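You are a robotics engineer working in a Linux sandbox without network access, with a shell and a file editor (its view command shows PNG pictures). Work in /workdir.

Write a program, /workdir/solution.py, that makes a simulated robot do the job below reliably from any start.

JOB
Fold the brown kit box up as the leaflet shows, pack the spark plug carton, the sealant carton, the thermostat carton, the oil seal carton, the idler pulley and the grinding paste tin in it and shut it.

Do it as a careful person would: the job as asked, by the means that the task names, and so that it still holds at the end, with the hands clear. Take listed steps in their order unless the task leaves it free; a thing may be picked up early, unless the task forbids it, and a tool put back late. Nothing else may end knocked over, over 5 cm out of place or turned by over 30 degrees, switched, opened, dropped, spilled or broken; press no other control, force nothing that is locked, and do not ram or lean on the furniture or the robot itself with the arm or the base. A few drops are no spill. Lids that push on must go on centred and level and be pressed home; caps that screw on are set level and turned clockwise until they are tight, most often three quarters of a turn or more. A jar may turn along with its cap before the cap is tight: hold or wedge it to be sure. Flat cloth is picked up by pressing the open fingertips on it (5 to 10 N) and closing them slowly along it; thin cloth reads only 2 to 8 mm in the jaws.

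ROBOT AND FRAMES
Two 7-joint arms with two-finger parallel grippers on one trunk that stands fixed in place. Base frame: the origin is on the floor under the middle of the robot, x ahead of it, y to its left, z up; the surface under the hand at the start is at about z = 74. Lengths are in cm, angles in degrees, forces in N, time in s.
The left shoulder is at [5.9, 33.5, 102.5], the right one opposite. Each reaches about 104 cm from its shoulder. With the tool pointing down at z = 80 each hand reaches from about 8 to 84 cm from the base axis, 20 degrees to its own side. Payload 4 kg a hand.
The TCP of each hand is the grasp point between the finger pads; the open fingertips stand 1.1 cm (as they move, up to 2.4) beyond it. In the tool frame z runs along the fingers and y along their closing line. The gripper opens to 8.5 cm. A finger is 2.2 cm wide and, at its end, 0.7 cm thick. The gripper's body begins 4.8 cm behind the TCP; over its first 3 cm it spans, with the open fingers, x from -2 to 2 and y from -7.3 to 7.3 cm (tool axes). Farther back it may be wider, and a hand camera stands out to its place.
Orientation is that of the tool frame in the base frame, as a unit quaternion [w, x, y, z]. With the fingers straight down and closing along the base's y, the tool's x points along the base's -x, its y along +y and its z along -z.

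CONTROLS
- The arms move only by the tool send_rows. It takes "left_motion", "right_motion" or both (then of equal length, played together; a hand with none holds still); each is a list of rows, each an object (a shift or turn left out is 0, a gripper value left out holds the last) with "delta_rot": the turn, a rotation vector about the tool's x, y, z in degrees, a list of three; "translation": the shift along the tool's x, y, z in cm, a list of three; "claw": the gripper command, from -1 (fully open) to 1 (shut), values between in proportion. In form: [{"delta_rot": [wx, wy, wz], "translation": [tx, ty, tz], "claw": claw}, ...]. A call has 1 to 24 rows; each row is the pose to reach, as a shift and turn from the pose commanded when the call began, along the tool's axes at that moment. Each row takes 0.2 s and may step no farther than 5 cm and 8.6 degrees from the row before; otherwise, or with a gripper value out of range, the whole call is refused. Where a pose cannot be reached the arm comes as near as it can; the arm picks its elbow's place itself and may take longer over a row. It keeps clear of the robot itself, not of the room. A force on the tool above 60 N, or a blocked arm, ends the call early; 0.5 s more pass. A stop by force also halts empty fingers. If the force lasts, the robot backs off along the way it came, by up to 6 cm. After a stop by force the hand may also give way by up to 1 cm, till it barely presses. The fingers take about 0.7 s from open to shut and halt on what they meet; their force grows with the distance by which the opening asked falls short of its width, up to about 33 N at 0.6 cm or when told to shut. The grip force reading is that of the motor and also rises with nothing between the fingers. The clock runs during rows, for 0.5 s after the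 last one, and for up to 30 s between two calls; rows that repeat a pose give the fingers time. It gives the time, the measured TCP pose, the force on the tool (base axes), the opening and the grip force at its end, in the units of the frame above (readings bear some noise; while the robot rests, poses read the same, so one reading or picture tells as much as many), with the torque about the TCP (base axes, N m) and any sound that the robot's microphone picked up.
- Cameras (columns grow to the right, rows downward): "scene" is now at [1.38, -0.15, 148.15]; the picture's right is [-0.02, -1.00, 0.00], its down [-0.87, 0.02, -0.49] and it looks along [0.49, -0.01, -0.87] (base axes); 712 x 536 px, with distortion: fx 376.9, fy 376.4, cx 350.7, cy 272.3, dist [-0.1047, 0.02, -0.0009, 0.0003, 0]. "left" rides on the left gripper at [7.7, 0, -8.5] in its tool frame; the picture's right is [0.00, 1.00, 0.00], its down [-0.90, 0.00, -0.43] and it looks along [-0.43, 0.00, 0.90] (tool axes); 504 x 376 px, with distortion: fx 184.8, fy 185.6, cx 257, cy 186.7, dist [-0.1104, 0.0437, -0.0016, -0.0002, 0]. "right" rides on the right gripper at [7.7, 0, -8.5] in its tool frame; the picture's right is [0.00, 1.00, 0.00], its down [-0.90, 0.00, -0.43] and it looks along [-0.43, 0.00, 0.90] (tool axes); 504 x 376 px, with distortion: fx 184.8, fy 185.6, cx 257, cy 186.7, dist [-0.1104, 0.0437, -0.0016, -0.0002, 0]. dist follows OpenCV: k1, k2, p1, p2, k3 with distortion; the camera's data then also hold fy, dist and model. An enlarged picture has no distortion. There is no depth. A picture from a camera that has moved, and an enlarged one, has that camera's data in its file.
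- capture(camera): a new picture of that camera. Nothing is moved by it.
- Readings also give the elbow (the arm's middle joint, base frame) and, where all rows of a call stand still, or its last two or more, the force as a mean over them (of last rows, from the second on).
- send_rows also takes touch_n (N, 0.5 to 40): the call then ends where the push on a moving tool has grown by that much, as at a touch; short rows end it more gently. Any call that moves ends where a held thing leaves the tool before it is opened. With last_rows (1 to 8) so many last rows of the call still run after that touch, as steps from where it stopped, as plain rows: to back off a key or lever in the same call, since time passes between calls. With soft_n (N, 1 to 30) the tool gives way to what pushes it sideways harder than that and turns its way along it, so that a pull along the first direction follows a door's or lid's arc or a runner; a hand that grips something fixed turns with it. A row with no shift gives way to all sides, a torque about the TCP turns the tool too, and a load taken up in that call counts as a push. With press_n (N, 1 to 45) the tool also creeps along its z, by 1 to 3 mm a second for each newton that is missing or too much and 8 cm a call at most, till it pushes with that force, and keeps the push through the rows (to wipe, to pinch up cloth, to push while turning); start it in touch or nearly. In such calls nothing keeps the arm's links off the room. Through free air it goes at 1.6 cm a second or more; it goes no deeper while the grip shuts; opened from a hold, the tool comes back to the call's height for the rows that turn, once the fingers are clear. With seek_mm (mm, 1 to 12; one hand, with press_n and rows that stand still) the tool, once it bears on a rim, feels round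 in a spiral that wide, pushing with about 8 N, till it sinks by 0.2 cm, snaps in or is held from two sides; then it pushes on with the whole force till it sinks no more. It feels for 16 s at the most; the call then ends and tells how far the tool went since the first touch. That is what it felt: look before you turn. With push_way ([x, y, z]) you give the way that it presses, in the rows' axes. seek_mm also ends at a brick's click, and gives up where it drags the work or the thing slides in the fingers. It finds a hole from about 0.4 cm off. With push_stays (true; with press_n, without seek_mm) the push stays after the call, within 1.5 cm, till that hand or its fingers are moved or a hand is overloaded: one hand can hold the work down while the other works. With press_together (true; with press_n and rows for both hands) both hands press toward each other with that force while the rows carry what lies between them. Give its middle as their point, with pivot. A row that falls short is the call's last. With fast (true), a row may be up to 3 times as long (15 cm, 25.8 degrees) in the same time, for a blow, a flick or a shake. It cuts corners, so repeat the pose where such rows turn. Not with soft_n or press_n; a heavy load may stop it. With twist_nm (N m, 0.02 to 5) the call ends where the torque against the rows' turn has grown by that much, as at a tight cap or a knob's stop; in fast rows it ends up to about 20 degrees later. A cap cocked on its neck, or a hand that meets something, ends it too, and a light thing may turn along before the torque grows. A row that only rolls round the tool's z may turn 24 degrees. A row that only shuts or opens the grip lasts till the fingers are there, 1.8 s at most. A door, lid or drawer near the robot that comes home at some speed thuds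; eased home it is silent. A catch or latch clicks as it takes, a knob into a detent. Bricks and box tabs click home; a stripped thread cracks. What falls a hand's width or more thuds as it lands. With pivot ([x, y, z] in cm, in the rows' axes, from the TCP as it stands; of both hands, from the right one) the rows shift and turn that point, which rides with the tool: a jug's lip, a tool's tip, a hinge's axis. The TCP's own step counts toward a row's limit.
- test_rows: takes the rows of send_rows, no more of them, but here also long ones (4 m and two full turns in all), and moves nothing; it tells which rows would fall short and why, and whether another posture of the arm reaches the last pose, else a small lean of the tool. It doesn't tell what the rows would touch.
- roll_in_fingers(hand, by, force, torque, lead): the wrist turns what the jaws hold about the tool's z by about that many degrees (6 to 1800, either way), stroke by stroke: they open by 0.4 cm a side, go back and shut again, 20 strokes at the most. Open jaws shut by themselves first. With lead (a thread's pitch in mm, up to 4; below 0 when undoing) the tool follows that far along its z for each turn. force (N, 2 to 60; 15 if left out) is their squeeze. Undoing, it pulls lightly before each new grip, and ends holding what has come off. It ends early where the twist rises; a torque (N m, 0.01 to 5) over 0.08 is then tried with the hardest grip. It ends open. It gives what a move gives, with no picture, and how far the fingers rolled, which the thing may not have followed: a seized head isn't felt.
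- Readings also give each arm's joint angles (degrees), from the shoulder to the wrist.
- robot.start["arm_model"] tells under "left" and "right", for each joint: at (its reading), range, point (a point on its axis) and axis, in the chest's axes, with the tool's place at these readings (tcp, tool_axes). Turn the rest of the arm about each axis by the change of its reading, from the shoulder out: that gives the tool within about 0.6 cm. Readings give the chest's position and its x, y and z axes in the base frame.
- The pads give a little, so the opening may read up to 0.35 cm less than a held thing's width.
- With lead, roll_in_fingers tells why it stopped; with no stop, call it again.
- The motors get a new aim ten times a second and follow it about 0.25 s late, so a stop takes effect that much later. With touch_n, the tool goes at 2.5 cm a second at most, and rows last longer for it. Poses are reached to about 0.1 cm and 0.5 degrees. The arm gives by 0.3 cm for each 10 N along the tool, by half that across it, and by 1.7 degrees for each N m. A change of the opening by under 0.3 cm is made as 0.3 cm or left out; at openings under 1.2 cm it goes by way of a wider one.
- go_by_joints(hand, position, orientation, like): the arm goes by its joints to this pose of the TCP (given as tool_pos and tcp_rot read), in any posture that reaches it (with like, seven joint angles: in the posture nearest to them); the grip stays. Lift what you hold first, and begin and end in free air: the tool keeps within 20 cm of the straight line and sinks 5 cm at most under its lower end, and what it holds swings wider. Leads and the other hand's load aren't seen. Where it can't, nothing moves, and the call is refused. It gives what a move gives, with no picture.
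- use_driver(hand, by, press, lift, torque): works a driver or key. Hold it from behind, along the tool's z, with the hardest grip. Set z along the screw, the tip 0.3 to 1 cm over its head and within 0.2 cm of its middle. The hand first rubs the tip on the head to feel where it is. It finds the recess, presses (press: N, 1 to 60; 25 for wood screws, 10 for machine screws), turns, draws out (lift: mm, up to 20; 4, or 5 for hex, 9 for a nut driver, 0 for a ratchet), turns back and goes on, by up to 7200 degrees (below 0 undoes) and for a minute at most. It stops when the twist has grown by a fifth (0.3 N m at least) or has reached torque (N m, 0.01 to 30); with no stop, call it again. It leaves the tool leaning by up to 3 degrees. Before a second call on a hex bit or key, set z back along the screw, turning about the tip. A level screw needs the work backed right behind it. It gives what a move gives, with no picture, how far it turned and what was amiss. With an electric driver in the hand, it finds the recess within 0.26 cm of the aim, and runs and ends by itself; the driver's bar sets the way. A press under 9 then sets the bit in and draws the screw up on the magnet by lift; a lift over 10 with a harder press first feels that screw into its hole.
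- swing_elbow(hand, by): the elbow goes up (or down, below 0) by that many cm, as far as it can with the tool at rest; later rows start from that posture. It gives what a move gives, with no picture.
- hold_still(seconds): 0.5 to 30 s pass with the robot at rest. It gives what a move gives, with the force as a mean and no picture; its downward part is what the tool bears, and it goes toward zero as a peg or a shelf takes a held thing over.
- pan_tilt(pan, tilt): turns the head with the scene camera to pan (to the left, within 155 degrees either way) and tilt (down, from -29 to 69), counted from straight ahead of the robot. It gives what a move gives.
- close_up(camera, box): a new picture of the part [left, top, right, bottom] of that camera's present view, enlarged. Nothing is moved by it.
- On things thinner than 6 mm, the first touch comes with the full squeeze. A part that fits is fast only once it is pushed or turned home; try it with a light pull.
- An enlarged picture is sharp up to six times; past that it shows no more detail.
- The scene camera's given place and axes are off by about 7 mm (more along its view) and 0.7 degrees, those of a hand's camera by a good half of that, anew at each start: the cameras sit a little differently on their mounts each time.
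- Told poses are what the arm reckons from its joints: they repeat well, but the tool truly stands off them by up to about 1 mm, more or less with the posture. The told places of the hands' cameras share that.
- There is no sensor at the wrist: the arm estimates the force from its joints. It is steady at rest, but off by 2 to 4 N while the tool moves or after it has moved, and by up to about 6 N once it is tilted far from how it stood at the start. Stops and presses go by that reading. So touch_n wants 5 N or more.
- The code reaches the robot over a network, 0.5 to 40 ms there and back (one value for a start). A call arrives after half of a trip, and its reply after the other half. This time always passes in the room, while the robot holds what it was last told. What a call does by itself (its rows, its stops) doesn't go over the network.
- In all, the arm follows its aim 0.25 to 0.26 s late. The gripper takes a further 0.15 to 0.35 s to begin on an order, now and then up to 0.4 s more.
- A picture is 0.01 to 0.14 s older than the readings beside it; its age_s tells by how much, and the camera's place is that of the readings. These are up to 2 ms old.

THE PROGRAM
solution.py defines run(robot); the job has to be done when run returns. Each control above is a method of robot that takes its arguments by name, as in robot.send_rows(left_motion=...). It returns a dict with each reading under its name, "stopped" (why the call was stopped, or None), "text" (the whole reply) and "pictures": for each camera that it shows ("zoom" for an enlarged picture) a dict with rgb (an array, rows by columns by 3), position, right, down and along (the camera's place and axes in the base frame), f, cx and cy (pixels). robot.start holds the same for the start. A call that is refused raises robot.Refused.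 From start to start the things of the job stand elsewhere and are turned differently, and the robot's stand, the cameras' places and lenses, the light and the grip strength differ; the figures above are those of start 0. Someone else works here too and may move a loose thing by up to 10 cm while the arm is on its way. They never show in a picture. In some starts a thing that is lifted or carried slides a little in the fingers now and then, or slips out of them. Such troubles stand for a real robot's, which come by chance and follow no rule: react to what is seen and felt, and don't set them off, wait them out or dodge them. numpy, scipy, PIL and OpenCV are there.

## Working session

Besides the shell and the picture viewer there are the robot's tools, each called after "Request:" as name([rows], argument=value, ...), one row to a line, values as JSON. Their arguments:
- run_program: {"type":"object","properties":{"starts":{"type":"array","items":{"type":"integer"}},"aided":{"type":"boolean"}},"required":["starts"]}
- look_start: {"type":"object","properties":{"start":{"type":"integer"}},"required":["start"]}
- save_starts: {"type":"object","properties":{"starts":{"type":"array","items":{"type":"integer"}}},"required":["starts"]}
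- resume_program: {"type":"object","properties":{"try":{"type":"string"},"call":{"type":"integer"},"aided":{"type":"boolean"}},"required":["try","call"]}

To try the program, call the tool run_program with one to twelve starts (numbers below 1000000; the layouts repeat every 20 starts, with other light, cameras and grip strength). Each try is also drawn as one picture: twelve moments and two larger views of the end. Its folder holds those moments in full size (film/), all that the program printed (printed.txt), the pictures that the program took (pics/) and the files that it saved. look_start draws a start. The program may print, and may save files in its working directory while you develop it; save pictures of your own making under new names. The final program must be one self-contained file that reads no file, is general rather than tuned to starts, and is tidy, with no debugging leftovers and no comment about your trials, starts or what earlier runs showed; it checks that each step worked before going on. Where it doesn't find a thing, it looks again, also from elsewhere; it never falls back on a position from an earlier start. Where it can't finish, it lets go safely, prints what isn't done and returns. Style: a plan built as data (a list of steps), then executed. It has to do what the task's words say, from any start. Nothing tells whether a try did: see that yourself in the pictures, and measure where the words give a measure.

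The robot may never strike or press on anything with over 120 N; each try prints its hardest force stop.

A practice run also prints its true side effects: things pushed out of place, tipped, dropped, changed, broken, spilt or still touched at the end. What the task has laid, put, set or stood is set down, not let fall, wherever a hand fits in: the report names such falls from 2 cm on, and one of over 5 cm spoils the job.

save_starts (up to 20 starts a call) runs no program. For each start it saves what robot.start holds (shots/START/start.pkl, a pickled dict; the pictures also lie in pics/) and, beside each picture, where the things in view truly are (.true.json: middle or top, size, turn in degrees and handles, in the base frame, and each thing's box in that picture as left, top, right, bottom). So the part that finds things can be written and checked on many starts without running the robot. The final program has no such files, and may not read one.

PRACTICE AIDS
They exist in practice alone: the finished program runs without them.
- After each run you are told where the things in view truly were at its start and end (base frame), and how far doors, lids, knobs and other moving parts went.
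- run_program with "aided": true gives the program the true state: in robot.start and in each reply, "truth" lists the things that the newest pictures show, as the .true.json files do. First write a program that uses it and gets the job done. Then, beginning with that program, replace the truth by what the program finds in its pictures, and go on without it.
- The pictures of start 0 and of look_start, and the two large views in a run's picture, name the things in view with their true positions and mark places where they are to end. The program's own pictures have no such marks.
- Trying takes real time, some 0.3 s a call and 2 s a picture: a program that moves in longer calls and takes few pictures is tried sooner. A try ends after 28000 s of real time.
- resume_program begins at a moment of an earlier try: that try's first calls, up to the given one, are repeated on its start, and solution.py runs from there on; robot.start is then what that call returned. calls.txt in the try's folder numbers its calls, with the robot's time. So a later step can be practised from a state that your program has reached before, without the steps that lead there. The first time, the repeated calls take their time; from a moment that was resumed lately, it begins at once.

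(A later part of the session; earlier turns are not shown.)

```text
truly, parts that move: brown kit box inner wall turns from 90 (shut) to 0 (open) degrees: 0 at the start, 0 to 130.2 on the way, 96.8 at the end; brown kit box wall top turns from 90 (shut) to 0 (open) degrees: 0 at the start, -0.4 to 82.7 on the way, 82.4 at the end; brown kit box front wall turns from 90 (shut) to 0 (open) degrees: 0 at the start, -0.1 to 90.5 on the way, 89.5 at the end; brown kit box left lid wing turns from 90 (shut) to 0 (open) degrees: 0 at the start, 0 to 162.2 on the way, 91.8 at the end; brown kit box right front ear turns from 90 (shut) to 0 (open) degrees: -0 at the start, -76.2 to 158.8 on the way, 89.6 at the end; brown kit box lid turns from 90 (shut) to 0 (open) degrees: 0 at the start, -0.9 to 92.3 on the way, 92.3 at the end; brown kit box back wall turns from 90 (shut) to 0 (open) degrees: -0 at the start, -0.1 to 88.2 on the way, 87.9 at the end; brown kit box left back ear turns from 90 (shut) to 0 (open) degrees: 0 at the start, -78.2 to 159.5 on the way, 89.5 at the end
pack the idler pulley: stopped in row 9 (right hand): the held thing left the tool; the commanded pose is now the measured one
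pack the idler pulley: stopped in row 7 (right hand): the held thing left the tool; the commanded pose is now the measured one
pack the idler pulley: the idler pulley is not in the fingers
pack the idler pulley: stopped in row 7 (right hand): the held thing left the tool; the commanded pose is now the measured one

start 196: the program ran to its end; ended at 643 s after 318 calls; force stops 0; side effects: none; picture: runs/091_start196/film.png
truly, at the start (base frame, cm): brown kit box middle [64.0, -15.6, 74.1], turned 5.0 degrees; spark plug carton middle [50.1, 26.3, 75.2], turned 63.0 degrees; brown kit box inside top [64.0, -15.5, 74.3], turned 5.0 degrees; sealant carton middle [63.5, 24.9, 75.1], turned -12.0 degrees; thermostat carton middle [53.6, -53.8, 75.4], turned -66.0 degrees; oil seal carton middle [51.3, -42.4, 74.9], turned 133.0 degrees; idler pulley middle [66.3, -43.6, 75.2], turned -29.0 degrees; grinding paste tin middle [49.6, 37.5, 75.2], turned -41.0 degrees; brown kit box left front ear middle [51.7, -27.5, 74.1], turned to -0.0 degrees (shut 90.0, open 0.0); brown kit box left lid wing middle [49.9, 4.6, 74.1], turned to 0.0 degrees (shut 90.0, open 0.0); brown kit box inner wall middle [65.5, -32.3, 74.1], turned to -0.0 degrees (shut 90.0, open 0.0); brown kit box wall top middle [65.2, -29.4, 74.1], turned to -0.0 degrees (shut 90.0, open 0.0); brown kit box lid middle [62.1, 5.4, 74.1], turned to 0.0 degrees (shut 90.0, open 0.0); brown kit box lid flap middle [61.2, 15.2, 74.1], turned to 0.0 degrees (shut 90.0, open 0.0); brown kit box front wall middle [65.0, -26.4, 74.1], turned to -0.0 degrees (shut 90.0, open 0.0); brown kit box left back ear middle [49.8, -6.1, 74.1], turned to 0.0 degrees (shut 90.0, open 0.0)
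truly, at the end (base frame, cm): brown kit box middle [56.2, -14.0, 74.1], turned -3.0 degrees; brown kit box wall top middle [55.7, -21.9, 79.5], turned to 81.4 degrees (shut 90.0, open 0.0); brown kit box front wall middle [55.7, -22.2, 76.8], turned to 89.5 degrees (shut 90.0, open 0.0); brown kit box inner wall middle [55.8, -21.5, 76.9], turned to 97.8 degrees (shut 90.0, open 0.0); brown kit box lid flap middle [55.8, -21.0, 77.0], turned to 87.0 degrees (shut 90.0, open 0.0); brown kit box left front ear middle [48.0, -21.4, 76.8], turned to 89.6 degrees (shut 90.0, open 0.0); brown kit box lid middle [56.2, -13.3, 79.3], turned to 92.8 degrees (shut 90.0, open 0.0); brown kit box left lid wing middle [46.0, -13.1, 77.3], turned to 90.3 degrees (shut 90.0, open 0.0); brown kit box left side middle [45.5, -13.5, 76.8], turned to 89.4 degrees (shut 90.0, open 0.0); brown kit box right lid wing middle [66.3, -14.2, 77.3], turned to 91.3 degrees (shut 90.0, open 0.0); brown kit box right side middle [66.8, -14.6, 76.8], turned to 89.4 degrees (shut 90.0, open 0.0); brown kit box back wall middle [56.6, -5.8, 76.8], turned to 87.9 degrees (shut 90.0, open 0.0); brown kit box left back ear middle [48.8, -5.8, 76.8], turned to 89.5 degrees (shut 90.0, open 0.0); short boot middle [53.7, -70.2, 74.9], turned -180.0 degrees; short boot middle [41.8, -73.7, 74.9], turned 0.0 degrees; leaflet middle [94.2, -2.3, 87.3], turned -98.0 degrees
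truly, parts that move: brown kit box left front ear turns from 90 (shut) to 0 (open) degrees: -0 at the start, -76.8 to 160.3 on the way, 89.6 at the end; brown kit box left lid wing turns from 90 (shut) to 0 (open) degrees: 0 at the start, 0 to 159.7 on the way, 90.3 at the end; brown kit box inner wall turns from 90 (shut) to 0 (open) degrees: -0 at the start, -0 to 131.3 on the way, 97.8 at the end; brown kit box wall top turns from 90 (shut) to 0 (open) degrees: -0 at the start, -0 to 81.6 on the way, 81.4 at the end; brown kit box lid turns from 90 (shut) to 0 (open) degrees: 0 at the start, -0.9 to 92.8 on the way, 92.8 at the end; brown kit box lid flap turns from 90 (shut) to 0 (open) degrees: 0 at the start, -0.9 to 118.2 on the way, 87 at the end; brown kit box front wall turns from 90 (shut) to 0 (open) degrees: -0 at the start, -0.1 to 90.5 on the way, 89.5 at the end; brown kit box left back ear turns from 90 (shut) to 0 (open) degrees: 0 at the start, -76.7 to 158.9 on the way, 89.5 at the end
pack the thermostat carton: the thermostat carton is not in the fingers

start 197: the program ran to its end; ended at 676 s after 340 calls; force stops 0; side effects: none; picture: runs/091_start197/film.png
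truly, at the start (base frame, cm): brown kit box middle [57.2, -3.2, 74.1], turned -17.0 degrees; spark plug carton middle [57.5, 33.7, 75.2], turned 176.0 degrees; brown kit box inside top [57.2, -3.0, 74.3], turned -17.0 degrees; sealant carton middle [54.1, 44.6, 75.1], turned -112.0 degrees; thermostat carton middle [54.4, -34.4, 75.4], turned 141.0 degrees; oil seal carton middle [72.4, -26.3, 74.9], turned 57.0 degrees; idler pulley middle [80.9, -28.0, 75.2], turned 97.0 degrees; grinding paste tin middle [66.3, 46.8, 75.2], turned 40.0 degrees; brown kit box left front ear middle [41.3, -9.6, 74.1], turned to -0.0 degrees (shut 90.0, open 0.0); brown kit box left lid wing middle [51.8, 20.9, 74.1], turned to 0.0 degrees (shut 90.0, open 0.0); brown kit box wall top middle [53.1, -16.4, 74.1], turned to -0.0 degrees (shut 90.0, open 0.0); brown kit box inner wall middle [52.3, -19.2, 74.1], turned to -0.0 degrees (shut 90.0, open 0.0); brown kit box front wall middle [54.0, -13.5, 74.1], turned to -0.0 degrees (shut 90.0, open 0.0); brown kit box left back ear middle [47.6, 11.0, 74.1], turned to 0.0 degrees (shut 90.0, open 0.0); brown kit box left side middle [44.5, 0.7, 74.1], turned to 0.0 degrees (shut 90.0, open 0.0); brown kit box lid middle [63.4, 17.0, 74.1], turned to 0.0 degrees (shut 90.0, open 0.0)
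truly, at the end (base frame, cm): brown kit box middle [57.3, -5.0, 74.1], turned 2.0 degrees; brown kit box wall top middle [57.5, -12.9, 79.5], turned to 88.2 degrees (shut 90.0, open 0.0); brown kit box front wall middle [57.5, -13.2, 76.8], turned to 89.5 degrees (shut 90.0, open 0.0); brown kit box inner wall middle [57.5, -12.5, 76.9], turned to 91.0 degrees (shut 90.0, open 0.0); brown kit box lid flap middle [57.5, -12.1, 76.7], turned to 85.6 degrees (shut 90.0, open 0.0); brown kit box left front ear middle [49.8, -13.1, 76.8], turned to 89.6 degrees (shut 90.0, open 0.0); brown kit box lid middle [57.2, -4.3, 79.2], turned to 94.2 degrees (shut 90.0, open 0.0); brown kit box left side middle [46.6, -5.4, 76.8], turned to 89.6 degrees (shut 90.0, open 0.0); brown kit box left lid wing middle [47.1, -4.9, 77.1], turned to 90.5 degrees (shut 90.0, open 0.0); brown kit box right side middle [67.9, -4.7, 76.8], turned to 89.6 degrees (shut 90.0, open 0.0); brown kit box right lid wing middle [67.4, -4.3, 77.1], turned to 90.9 degrees (shut 90.0, open 0.0); brown kit box back wall middle [57.0, 3.2, 76.8], turned to 87.8 degrees (shut 90.0, open 0.0); brown kit box left back ear middle [49.3, 2.6, 76.8], turned to 89.6 degrees (shut 90.0, open 0.0); short boot middle [58.8, -60.2, 74.9], turned -180.0 degrees; short boot middle [46.8, -63.7, 74.9], turned 0.0 degrees
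truly, parts that move: brown kit box left front ear turns from 90 (shut) to 0 (open) degrees: -0 at the start, -77.7 to 159.5 on the way, 89.6 at the end; brown kit box left lid wing turns from 90 (shut) to 0 (open) degrees: 0 at the start, 0 to 160.2 on the way, 90.5 at the end; brown kit box wall top turns from 90 (shut) to 0 (open) degrees: -0 at the start, -0 to 89.9 on the way, 88.2 at the end; brown kit box inner wall turns from 90 (shut) to 0 (open) degrees: -0 at the start, -0 to 132.3 on the way, 91 at the end; brown kit box front wall turns from 90 (shut) to 0 (open) degrees: -0 at the start, -0.1 to 90.5 on the way, 89.5 at the end; brown kit box left back ear turns from 90 (shut) to 0 (open) degrees: 0 at the start, -77.7 to 159.6 on the way, 89.6 at the end; brown kit box left side turns from 90 (shut) to 0 (open) degrees: 0 at the start, 0 to 160.9 on the way, 89.6 at the end; brown kit box lid turns from 90 (shut) to 0 (open) degrees: 0 at the start, -0.9 to 94.2 on the way, 94.2 at the end
pack the idler pulley: stopped in row 12 (right hand): the held thing left the tool; the commanded pose is now the measured one

start 198: the program ran to its end; ended at 636 s after 316 calls; force stops 0; side effects: none; picture: runs/091_start198/film.png
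truly, at the start (base frame, cm): brown kit box middle [59.2, -15.3, 74.1], turned 3.0 degrees; spark plug carton middle [66.8, 23.4, 75.2], turned -100.0 degrees; brown kit box inside top [59.2, -15.1, 74.3], turned 3.0 degrees; sealant carton middle [77.8, 19.1, 75.1], turned -153.0 degrees; thermostat carton middle [57.8, -60.2, 75.4], turned -71.0 degrees; oil seal carton middle [59.2, -44.7, 74.9], turned -124.0 degrees; idler pulley middle [81.5, -49.3, 75.2], turned 38.0 degrees; grinding paste tin middle [57.4, 25.8, 75.2], turned 67.0 degrees; brown kit box inner wall middle [60.2, -32.0, 74.1], turned to -0.0 degrees (shut 90.0, open 0.0); brown kit box wall top middle [60.0, -29.1, 74.1], turned to -0.0 degrees (shut 90.0, open 0.0); brown kit box left lid wing middle [45.7, 5.4, 74.1], turned to 0.0 degrees (shut 90.0, open 0.0); brown kit box front wall middle [59.9, -26.1, 74.1], turned to -0.0 degrees (shut 90.0, open 0.0); brown kit box left front ear middle [46.6, -26.8, 74.1], turned to -0.0 degrees (shut 90.0, open 0.0); brown kit box left back ear middle [45.3, -5.3, 74.1], turned to 0.0 degrees (shut 90.0, open 0.0); brown kit box lid middle [57.9, 5.8, 74.1], turned to 0.0 degrees (shut 90.0, open 0.0); brown kit box lid flap middle [57.3, 15.7, 74.1], turned to 0.0 degrees (shut 90.0, open 0.0)
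truly, at the end (base frame, cm): brown kit box middle [57.2, -14.9, 74.1], turned 2.0 degrees; brown kit box wall top middle [57.5, -22.7, 79.5], turned to 81.6 degrees (shut 90.0, open 0.0); brown kit box front wall middle [57.6, -23.0, 76.8], turned to 89.5 degrees (shut 90.0, open 0.0); brown kit box inner wall middle [57.5, -22.3, 76.9], turned to 97.6 degrees (shut 90.0, open 0.0); brown kit box lid flap middle [57.5, -21.9, 76.7], turned to 85.7 degrees (shut 90.0, open 0.0); brown kit box left front ear middle [49.8, -23.0, 76.8], turned to 89.6 degrees (shut 90.0, open 0.0); brown kit box lid middle [57.2, -14.1, 79.2], turned to 94.1 degrees (shut 90.0, open 0.0); brown kit box right side middle [67.9, -14.4, 76.8], turned to 89.6 degrees (shut 90.0, open 0.0); brown kit box right lid wing middle [67.4, -14.0, 77.1], turned to 91.2 degrees (shut 90.0, open 0.0); brown kit box left side middle [46.6, -15.3, 76.8], turned to 89.6 degrees (shut 90.0, open 0.0); brown kit box left lid wing middle [47.1, -14.8, 77.1], turned to 90.8 degrees (shut 90.0, open 0.0); brown kit box back wall middle [56.9, -6.6, 76.8], turned to 87.8 degrees (shut 90.0, open 0.0); brown kit box left back ear middle [49.2, -7.3, 76.8], turned to 89.8 degrees (shut 90.0, open 0.0); short boot middle [58.7, -75.2, 74.9], turned -180.0 degrees; leaflet middle [97.1, -21.9, 87.3], turned -98.0 degrees
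truly, parts that move: brown kit box inner wall turns from 90 (shut) to 0 (open) degrees: -0 at the start, -0 to 129.1 on the way, 97.6 at the end; brown kit box wall top turns from 90 (shut) to 0 (open) degrees: -0 at the start, -0 to 82 on the way, 81.6 at the end; brown kit box left lid wing turns from 90 (shut) to 0 (open) degrees: 0 at the start, 0 to 161.3 on the way, 90.8 at the end; brown kit box front wall turns from 90 (shut) to 0 (open) degrees: -0 at the start, -0.1 to 90.5 on the way, 89.5 at the end; brown kit box left front ear turns from 90 (shut) to 0 (open) degrees: -0 at the start, -78.2 to 158.5 on the way, 89.6 at the end; brown kit box left back ear turns from 90 (shut) to 0 (open) degrees: 0 at the start, -78.2 to 158.5 on the way, 89.8 at the end; brown kit box lid turns from 90 (shut) to 0 (open) degrees: 0 at the start, -0.9 to 94.1 on the way, 94.1 at the end; brown kit box lid flap turns from 90 (shut) to 0 (open) degrees: 0 at the start, -1.5 to 116.5 on the way, 85.7 at the end

start 199: the program ran to its end; ended at 809 s after 403 calls; force stops 0; side effects: none; picture: runs/091_start199/film.png
truly, at the start (base frame, cm): brown kit box middle [54.2, -25.7, 74.1], turned 7.0 degrees; spark plug carton middle [71.6, 24.5, 75.2], turned 169.0 degrees; brown kit box inside top [54.2, -25.5, 74.3], turned 7.0 degrees; sealant carton middle [58.5, 17.2, 75.1], turned 33.0 degrees; thermostat carton middle [69.5, -53.6, 75.4], turned 145.0 degrees; oil seal carton middle [46.6, -56.5, 74.9], turned 161.0 degrees; idler pulley middle [59.3, -52.8, 75.2], turned 126.0 degrees; grinding paste tin middle [47.5, 26.3, 75.2], turned 91.0 degrees; brown kit box left front ear middle [42.3, -38.0, 74.1], turned to -0.0 degrees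 (shut 90.0, open 0.0); brown kit box inner wall middle [56.2, -42.3, 74.1], turned to -0.0 degrees (shut 90.0, open 0.0); brown kit box wall top middle [55.9, -39.4, 74.1], turned to -0.0 degrees (shut 90.0, open 0.0); brown kit box lid flap middle [50.4, 5.1, 74.1], turned to 0.0 degrees (shut 90.0, open 0.0); brown kit box front wall middle [55.5, -36.4, 74.1], turned to -0.0 degrees (shut 90.0, open 0.0); brown kit box left side middle [41.0, -27.3, 74.1], turned to 0.0 degrees (shut 90.0, open 0.0); brown kit box lid middle [51.6, -4.7, 74.1], turned to 0.0 degrees (shut 90.0, open 0.0); brown kit box left lid wing middle [39.4, -5.9, 74.1], turned to 0.0 degrees (shut 90.0, open 0.0)
truly, at the end (base frame, cm): brown kit box middle [53.7, -14.9, 74.1], turned 6.0 degrees; spark plug carton middle [47.2, -12.5, 75.5], turned 95.0 degrees; brown kit box inside top [53.7, -14.8, 74.3], turned 6.0 degrees; sealant carton middle [62.1, -37.9, 75.1], turned -176.0 degrees; thermostat carton middle [59.8, -13.1, 75.7], turned -175.0 degrees; oil seal carton middle [60.5, -18.4, 75.2], turned -175.0 degrees; idler pulley middle [48.1, -19.5, 75.5], turned 147.0 degrees; grinding paste tin middle [53.5, -15.6, 75.5], turned 172.0 degrees; brown kit box lid flap middle [50.9, 13.9, 79.9], turned to 65.2 degrees (shut 90.0, open 0.0); brown kit box wall top middle [54.5, -22.7, 79.5], turned to 81.6 degrees (shut 90.0, open 0.0); brown kit box lid middle [51.7, 5.9, 76.5], turned to -0.9 degrees (shut 90.0, open 0.0); brown kit box right lid wing middle [61.8, 6.8, 78.5], turned to 91.5 degrees (shut 90.0, open 0.0); brown kit box front wall middle [54.5, -23.1, 76.8], turned to 89.5 degrees (shut 90.0, open 0.0); brown kit box left lid wing middle [41.6, 4.9, 78.5],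 turned to 91.0 degrees (shut 90.0, open 0.0); brown kit box inner wall middle [54.4, -22.4, 76.9], turned to 97.5 degrees (shut 90.0, open 0.0); brown kit box left front ear middle [46.7, -23.5, 76.9], turned to 89.6 degrees (shut 90.0, open 0.0)
truly, parts that move: brown kit box left front ear turns from 90 (shut) to 0 (open) degrees: -0 at the start, -78.3 to 159.1 on the way, 89.6 at the end; brown kit box inner wall turns from 90 (shut) to 0 (open) degrees: -0 at the start, -0 to 126.8 on the way, 97.5 at the end; brown kit box wall top turns from 90 (shut) to 0 (open) degrees: -0 at the start, -0 to 81.9 on the way, 81.6 at the end; brown kit box lid flap turns from 90 (shut) to 0 (open) degrees: 0 at the start, -1.2 to 117.2 on the way, 65.2 at the end; brown kit box front wall turns from 90 (shut) to 0 (open) degrees: -0 at the start, -0.1 to 90.5 on the way, 89.5 at the end; brown kit box left side turns from 90 (shut) to 0 (open) degrees: 0 at the start, 0 to 161.1 on the way, 88.8 at the end; brown kit box lid turns from 90 (shut) to 0 (open) degrees: 0 at the start, -0.9 to 0.1 on the way, -0.9 at the end; brown kit box left lid wing turns from 90 (shut) to 0 (open) degrees: 0 at the start, 0 to 161 on the way, 91 at the end
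see that all is packed: the sealant carton is not in the box
see that all is packed: stopped in row 4 (left hand): the force on the tool changed by as much as was asked; the commanded pose now lies on the row's line, as far along as the tool got
see that all is packed: stopped in row 4 (right hand): the force on the tool changed by as much as was asked; the commanded pose now lies on the row's line, as far along as the tool got
see that all is packed: stopped in row 4 (right hand): the force on the tool changed by as much as was asked; the commanded pose now lies on the row's line, as far along as the tool got
see that all is packed: stopped in row 4 (right hand): the force on the tool changed by as much as was asked; the commanded pose now lies on the row's line, as far along as the tool got
see that all is packed: stopped in row 4 (right hand): the force on the tool changed by as much as was asked; the commanded pose now lies on the row's line, as far along as the tool got
Not done: see that all is packed

start 300: the program ran to its end; ended at 614 s after 305 calls; force stops 0; side effects: none; picture: runs/091_start300/film.png
truly, at the start (base frame, cm): brown kit box middle [44.8, -8.1, 74.1], turned -21.0 degrees; spark plug carton middle [35.8, 31.9, 75.2], turned -159.0 degrees; brown kit box inside top [44.8, -8.0, 74.3], turned -21.0 degrees; sealant carton middle [56.2, 38.7, 75.1], turned 147.0 degrees; thermostat carton middle [62.9, -29.7, 75.4], turned 69.0 degrees; oil seal carton middle [32.6, -38.1, 74.9], turned -117.0 degrees; idler pulley middle [51.4, -37.9, 75.2], turned 179.0 degrees; grinding paste tin middle [42.7, 40.8, 75.2], turned 43.0 degrees; brown kit box lid middle [52.5, 11.5, 74.1], turned to 0.0 degrees (shut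 90.0, open 0.0); brown kit box lid flap middle [56.1, 20.7, 74.1], turned to 0.0 degrees (shut 90.0, open 0.0); brown kit box left lid wing middle [41.2, 16.3, 74.1], turned to 0.0 degrees (shut 90.0, open 0.0); brown kit box back wall middle [48.7, 1.9, 74.1], turned to -0.0 degrees (shut 90.0, open 0.0); brown kit box right lid wing middle [64.0, 7.4, 74.1], turned to 0.0 degrees (shut 90.0, open 0.0); brown kit box left back ear middle [36.3, 6.7, 74.1], turned to 0.0 degrees (shut 90.0, open 0.0); brown kit box right front ear middle [53.2, -23.0, 74.1], turned to -0.0 degrees (shut 90.0, open 0.0); brown kit box right back ear middle [61.1, -3.0, 74.1], turned to 0.0 degrees (shut 90.0, open 0.0)
truly, at the end (base frame, cm): brown kit box middle [43.3, -6.3, 74.1], turned -2.0 degrees; brown kit box wall top middle [43.1, -14.2, 79.5], turned to 87.3 degrees (shut 90.0, open 0.0); brown kit box front wall middle [43.1, -14.5, 76.8], turned to 89.5 degrees (shut 90.0, open 0.0); brown kit box inner wall middle [43.1, -13.8, 76.9], turned to 91.9 degrees (shut 90.0, open 0.0); brown kit box lid flap middle [43.1, -13.3, 77.0], turned to 86.7 degrees (shut 90.0, open 0.0); brown kit box left front ear middle [35.3, -13.9, 76.8], turned to 89.6 degrees (shut 90.0, open 0.0); brown kit box lid middle [43.3, -5.6, 79.4], turned to 93.0 degrees (shut 90.0, open 0.0); brown kit box right lid wing middle [53.5, -6.2, 77.3], turned to 91.9 degrees (shut 90.0, open 0.0); brown kit box left lid wing middle [33.2, -5.6, 77.3], turned to 91.9 degrees (shut 90.0, open 0.0); brown kit box right side middle [54.0, -6.6, 76.8], turned to 89.4 degrees (shut 90.0, open 0.0); brown kit box left side middle [32.7, -6.0, 76.8], turned to 89.4 degrees (shut 90.0, open 0.0); brown kit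 box back wall middle [43.6, 1.9, 76.8], turned to 87.7 degrees (shut 90.0, open 0.0); brown kit box left back ear middle [35.8, 1.8, 76.8], turned to 89.6 degrees (shut 90.0, open 0.0); short boot middle [38.8, -65.2, 74.9], turned -180.0 degrees; leaflet middle [75.7, -0.2, 87.3], turned -102.0 degrees
truly, parts that move: brown kit box lid turns from 90 (shut) to 0 (open) degrees: 0 at the start, -0.9 to 93 on the way, 93 at the end; brown kit box lid flap turns from 90 (shut) to 0 (open) degrees: 0 at the start, -1.3 to 120.6 on the way, 86.7 at the end; brown kit box left lid wing turns from 90 (shut) to 0 (open) degrees: 0 at the start, 0 to 162.9 on the way, 91.9 at the end; brown kit box back wall turns from 90 (shut) to 0 (open) degrees: -0 at the start, -0.2 to 88.3 on the way, 87.7 at the end; brown kit box right lid wing turns from 90 (shut) to 0 (open) degrees: 0 at the start, 0 to 163.1 on the way, 91.9 at the end; brown kit box left back ear turns from 90 (shut) to 0 (open) degrees: 0 at the start, -78.6 to 159.3 on the way, 89.6 at the end; brown kit box right front ear turns from 90 (shut) to 0 (open) degrees: -0 at the start, -77.5 to 158.7 on the way, 89.6 at the end; brown kit box right back ear turns from 90 (shut) to 0 (open) degrees: 0 at the start, -77.4 to 158.5 on the way, 87.3 at the end

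start 301: the program ran to its end; ended at 655 s after 329 calls; force stops 0; side effects: none; picture: runs/091_start301/film.png
truly, at the start (base frame, cm): brown kit box middle [43.4, -9.0, 74.1], turned 34.0 degrees; spark plug carton middle [35.4, 26.9, 75.2], turned 106.0 degrees; brown kit box inside top [43.3, -8.8, 74.3], turned 34.0 degrees; sealant carton middle [59.8, 19.9, 75.1], turned 33.0 degrees; thermostat carton middle [41.8, -51.0, 75.4], turned -20.0 degrees; oil seal carton middle [57.1, -33.6, 74.9], turned 37.0 degrees; idler pulley middle [71.4, -40.9, 75.2], turned 136.0 degrees; grinding paste tin middle [44.5, 31.5, 75.2], turned -20.0 degrees; brown kit box right back ear middle [48.6, 7.4, 74.1], turned to 0.0 degrees (shut 90.0, open 0.0); brown kit box right lid wing middle [41.8, 15.7, 74.1], turned to 0.0 degrees (shut 90.0, open 0.0); brown kit box inner wall middle [52.7, -22.9, 74.1], turned to -0.0 degrees (shut 90.0, open 0.0); brown kit box wall top middle [51.0, -20.5, 74.1], turned to -0.0 degrees (shut 90.0, open 0.0); brown kit box left front ear middle [38.3, -25.3, 74.1], turned to -0.0 degrees (shut 90.0, open 0.0); brown kit box front wall middle [49.4, -18.0, 74.1], turned to -0.0 degrees (shut 90.0, open 0.0); brown kit box right side middle [54.5, -1.6, 74.1], turned to 0.0 degrees (shut 90.0, open 0.0); brown kit box lid middle [31.8, 8.7, 74.1], turned to 0.0 degrees (shut 90.0, open 0.0)
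truly, at the end (base frame, cm): brown kit box middle [45.5, -9.5, 74.1], turned 2.0 degrees; brown kit box wall top middle [45.8, -17.3, 79.5], turned to 83.8 degrees (shut 90.0, open 0.0); brown kit box front wall middle [45.8, -17.6, 76.8], turned to 89.5 degrees (shut 90.0, open 0.0); brown kit box inner wall middle [45.8, -16.9, 76.9], turned to 95.4 degrees (shut 90.0, open 0.0); brown kit box lid flap middle [45.8, -16.5, 76.8], turned to 86.9 degrees (shut 90.0, open 0.0); brown kit box left front ear middle [38.0, -17.5, 76.8], turned to 89.6 degrees (shut 90.0, open 0.0); brown kit box lid middle [45.5, -8.9, 79.2], turned to 93.0 degrees (shut 90.0, open 0.0); brown kit box right lid wing middle [55.6, -8.8, 77.2], turned to 93.0 degrees (shut 90.0, open 0.0); brown kit box left lid wing middle [35.3, -9.4, 77.2], turned to 90.5 degrees (shut 90.0, open 0.0); brown kit box left side middle [34.9, -9.8, 76.8], turned to 89.5 degrees (shut 90.0, open 0.0); brown kit box right side middle [56.2, -9.1, 76.8], turned to 89.5 degrees (shut 90.0, open 0.0); brown kit box back wall middle [45.3, -1.3, 76.8], turned to 88.8 degrees (shut 90.0, open 0.0); brown kit box left back ear middle [37.5, -1.9, 76.8], turned to 89.5 degrees (shut 90.0, open 0.0); leaflet middle [85.3, -11.6, 87.3], turned -78.0 degrees
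truly, parts that move: brown kit box right back ear turns from 90 (shut) to 0 (open) degrees: 0 at the start, -77 to 159 on the way, 87.3 at the end; brown kit box right lid wing turns from 90 (shut) to 0 (open) degrees: 0 at the start, 0 to 164.5 on the way, 93 at the end; brown kit box inner wall turns from 90 (shut) to 0 (open) degrees: -0 at the start, -0 to 131.7 on the way, 95.4 at the end; brown kit box wall top turns from 90 (shut) to 0 (open) degrees: -0 at the start, -1.4 to 84.1 on the way, 83.8 at the end; brown kit box left front ear turns from 90 (shut) to 0 (open) degrees: -0 at the start, -78.9 to 159.8 on the way, 89.6 at the end; brown kit box front wall turns from 90 (shut) to 0 (open) degrees: -0 at the start, -0.1 to 90.5 on the way, 89.5 at the end; brown kit box right side turns from 90 (shut) to 0 (open) degrees: 0 at the start, 0 to 160.7 on the way, 89.5 at the end; brown kit box lid turns from 90 (shut) to 0 (open) degrees: 0 at the start, -0.9 to 93 on the way, 93 at the end
```

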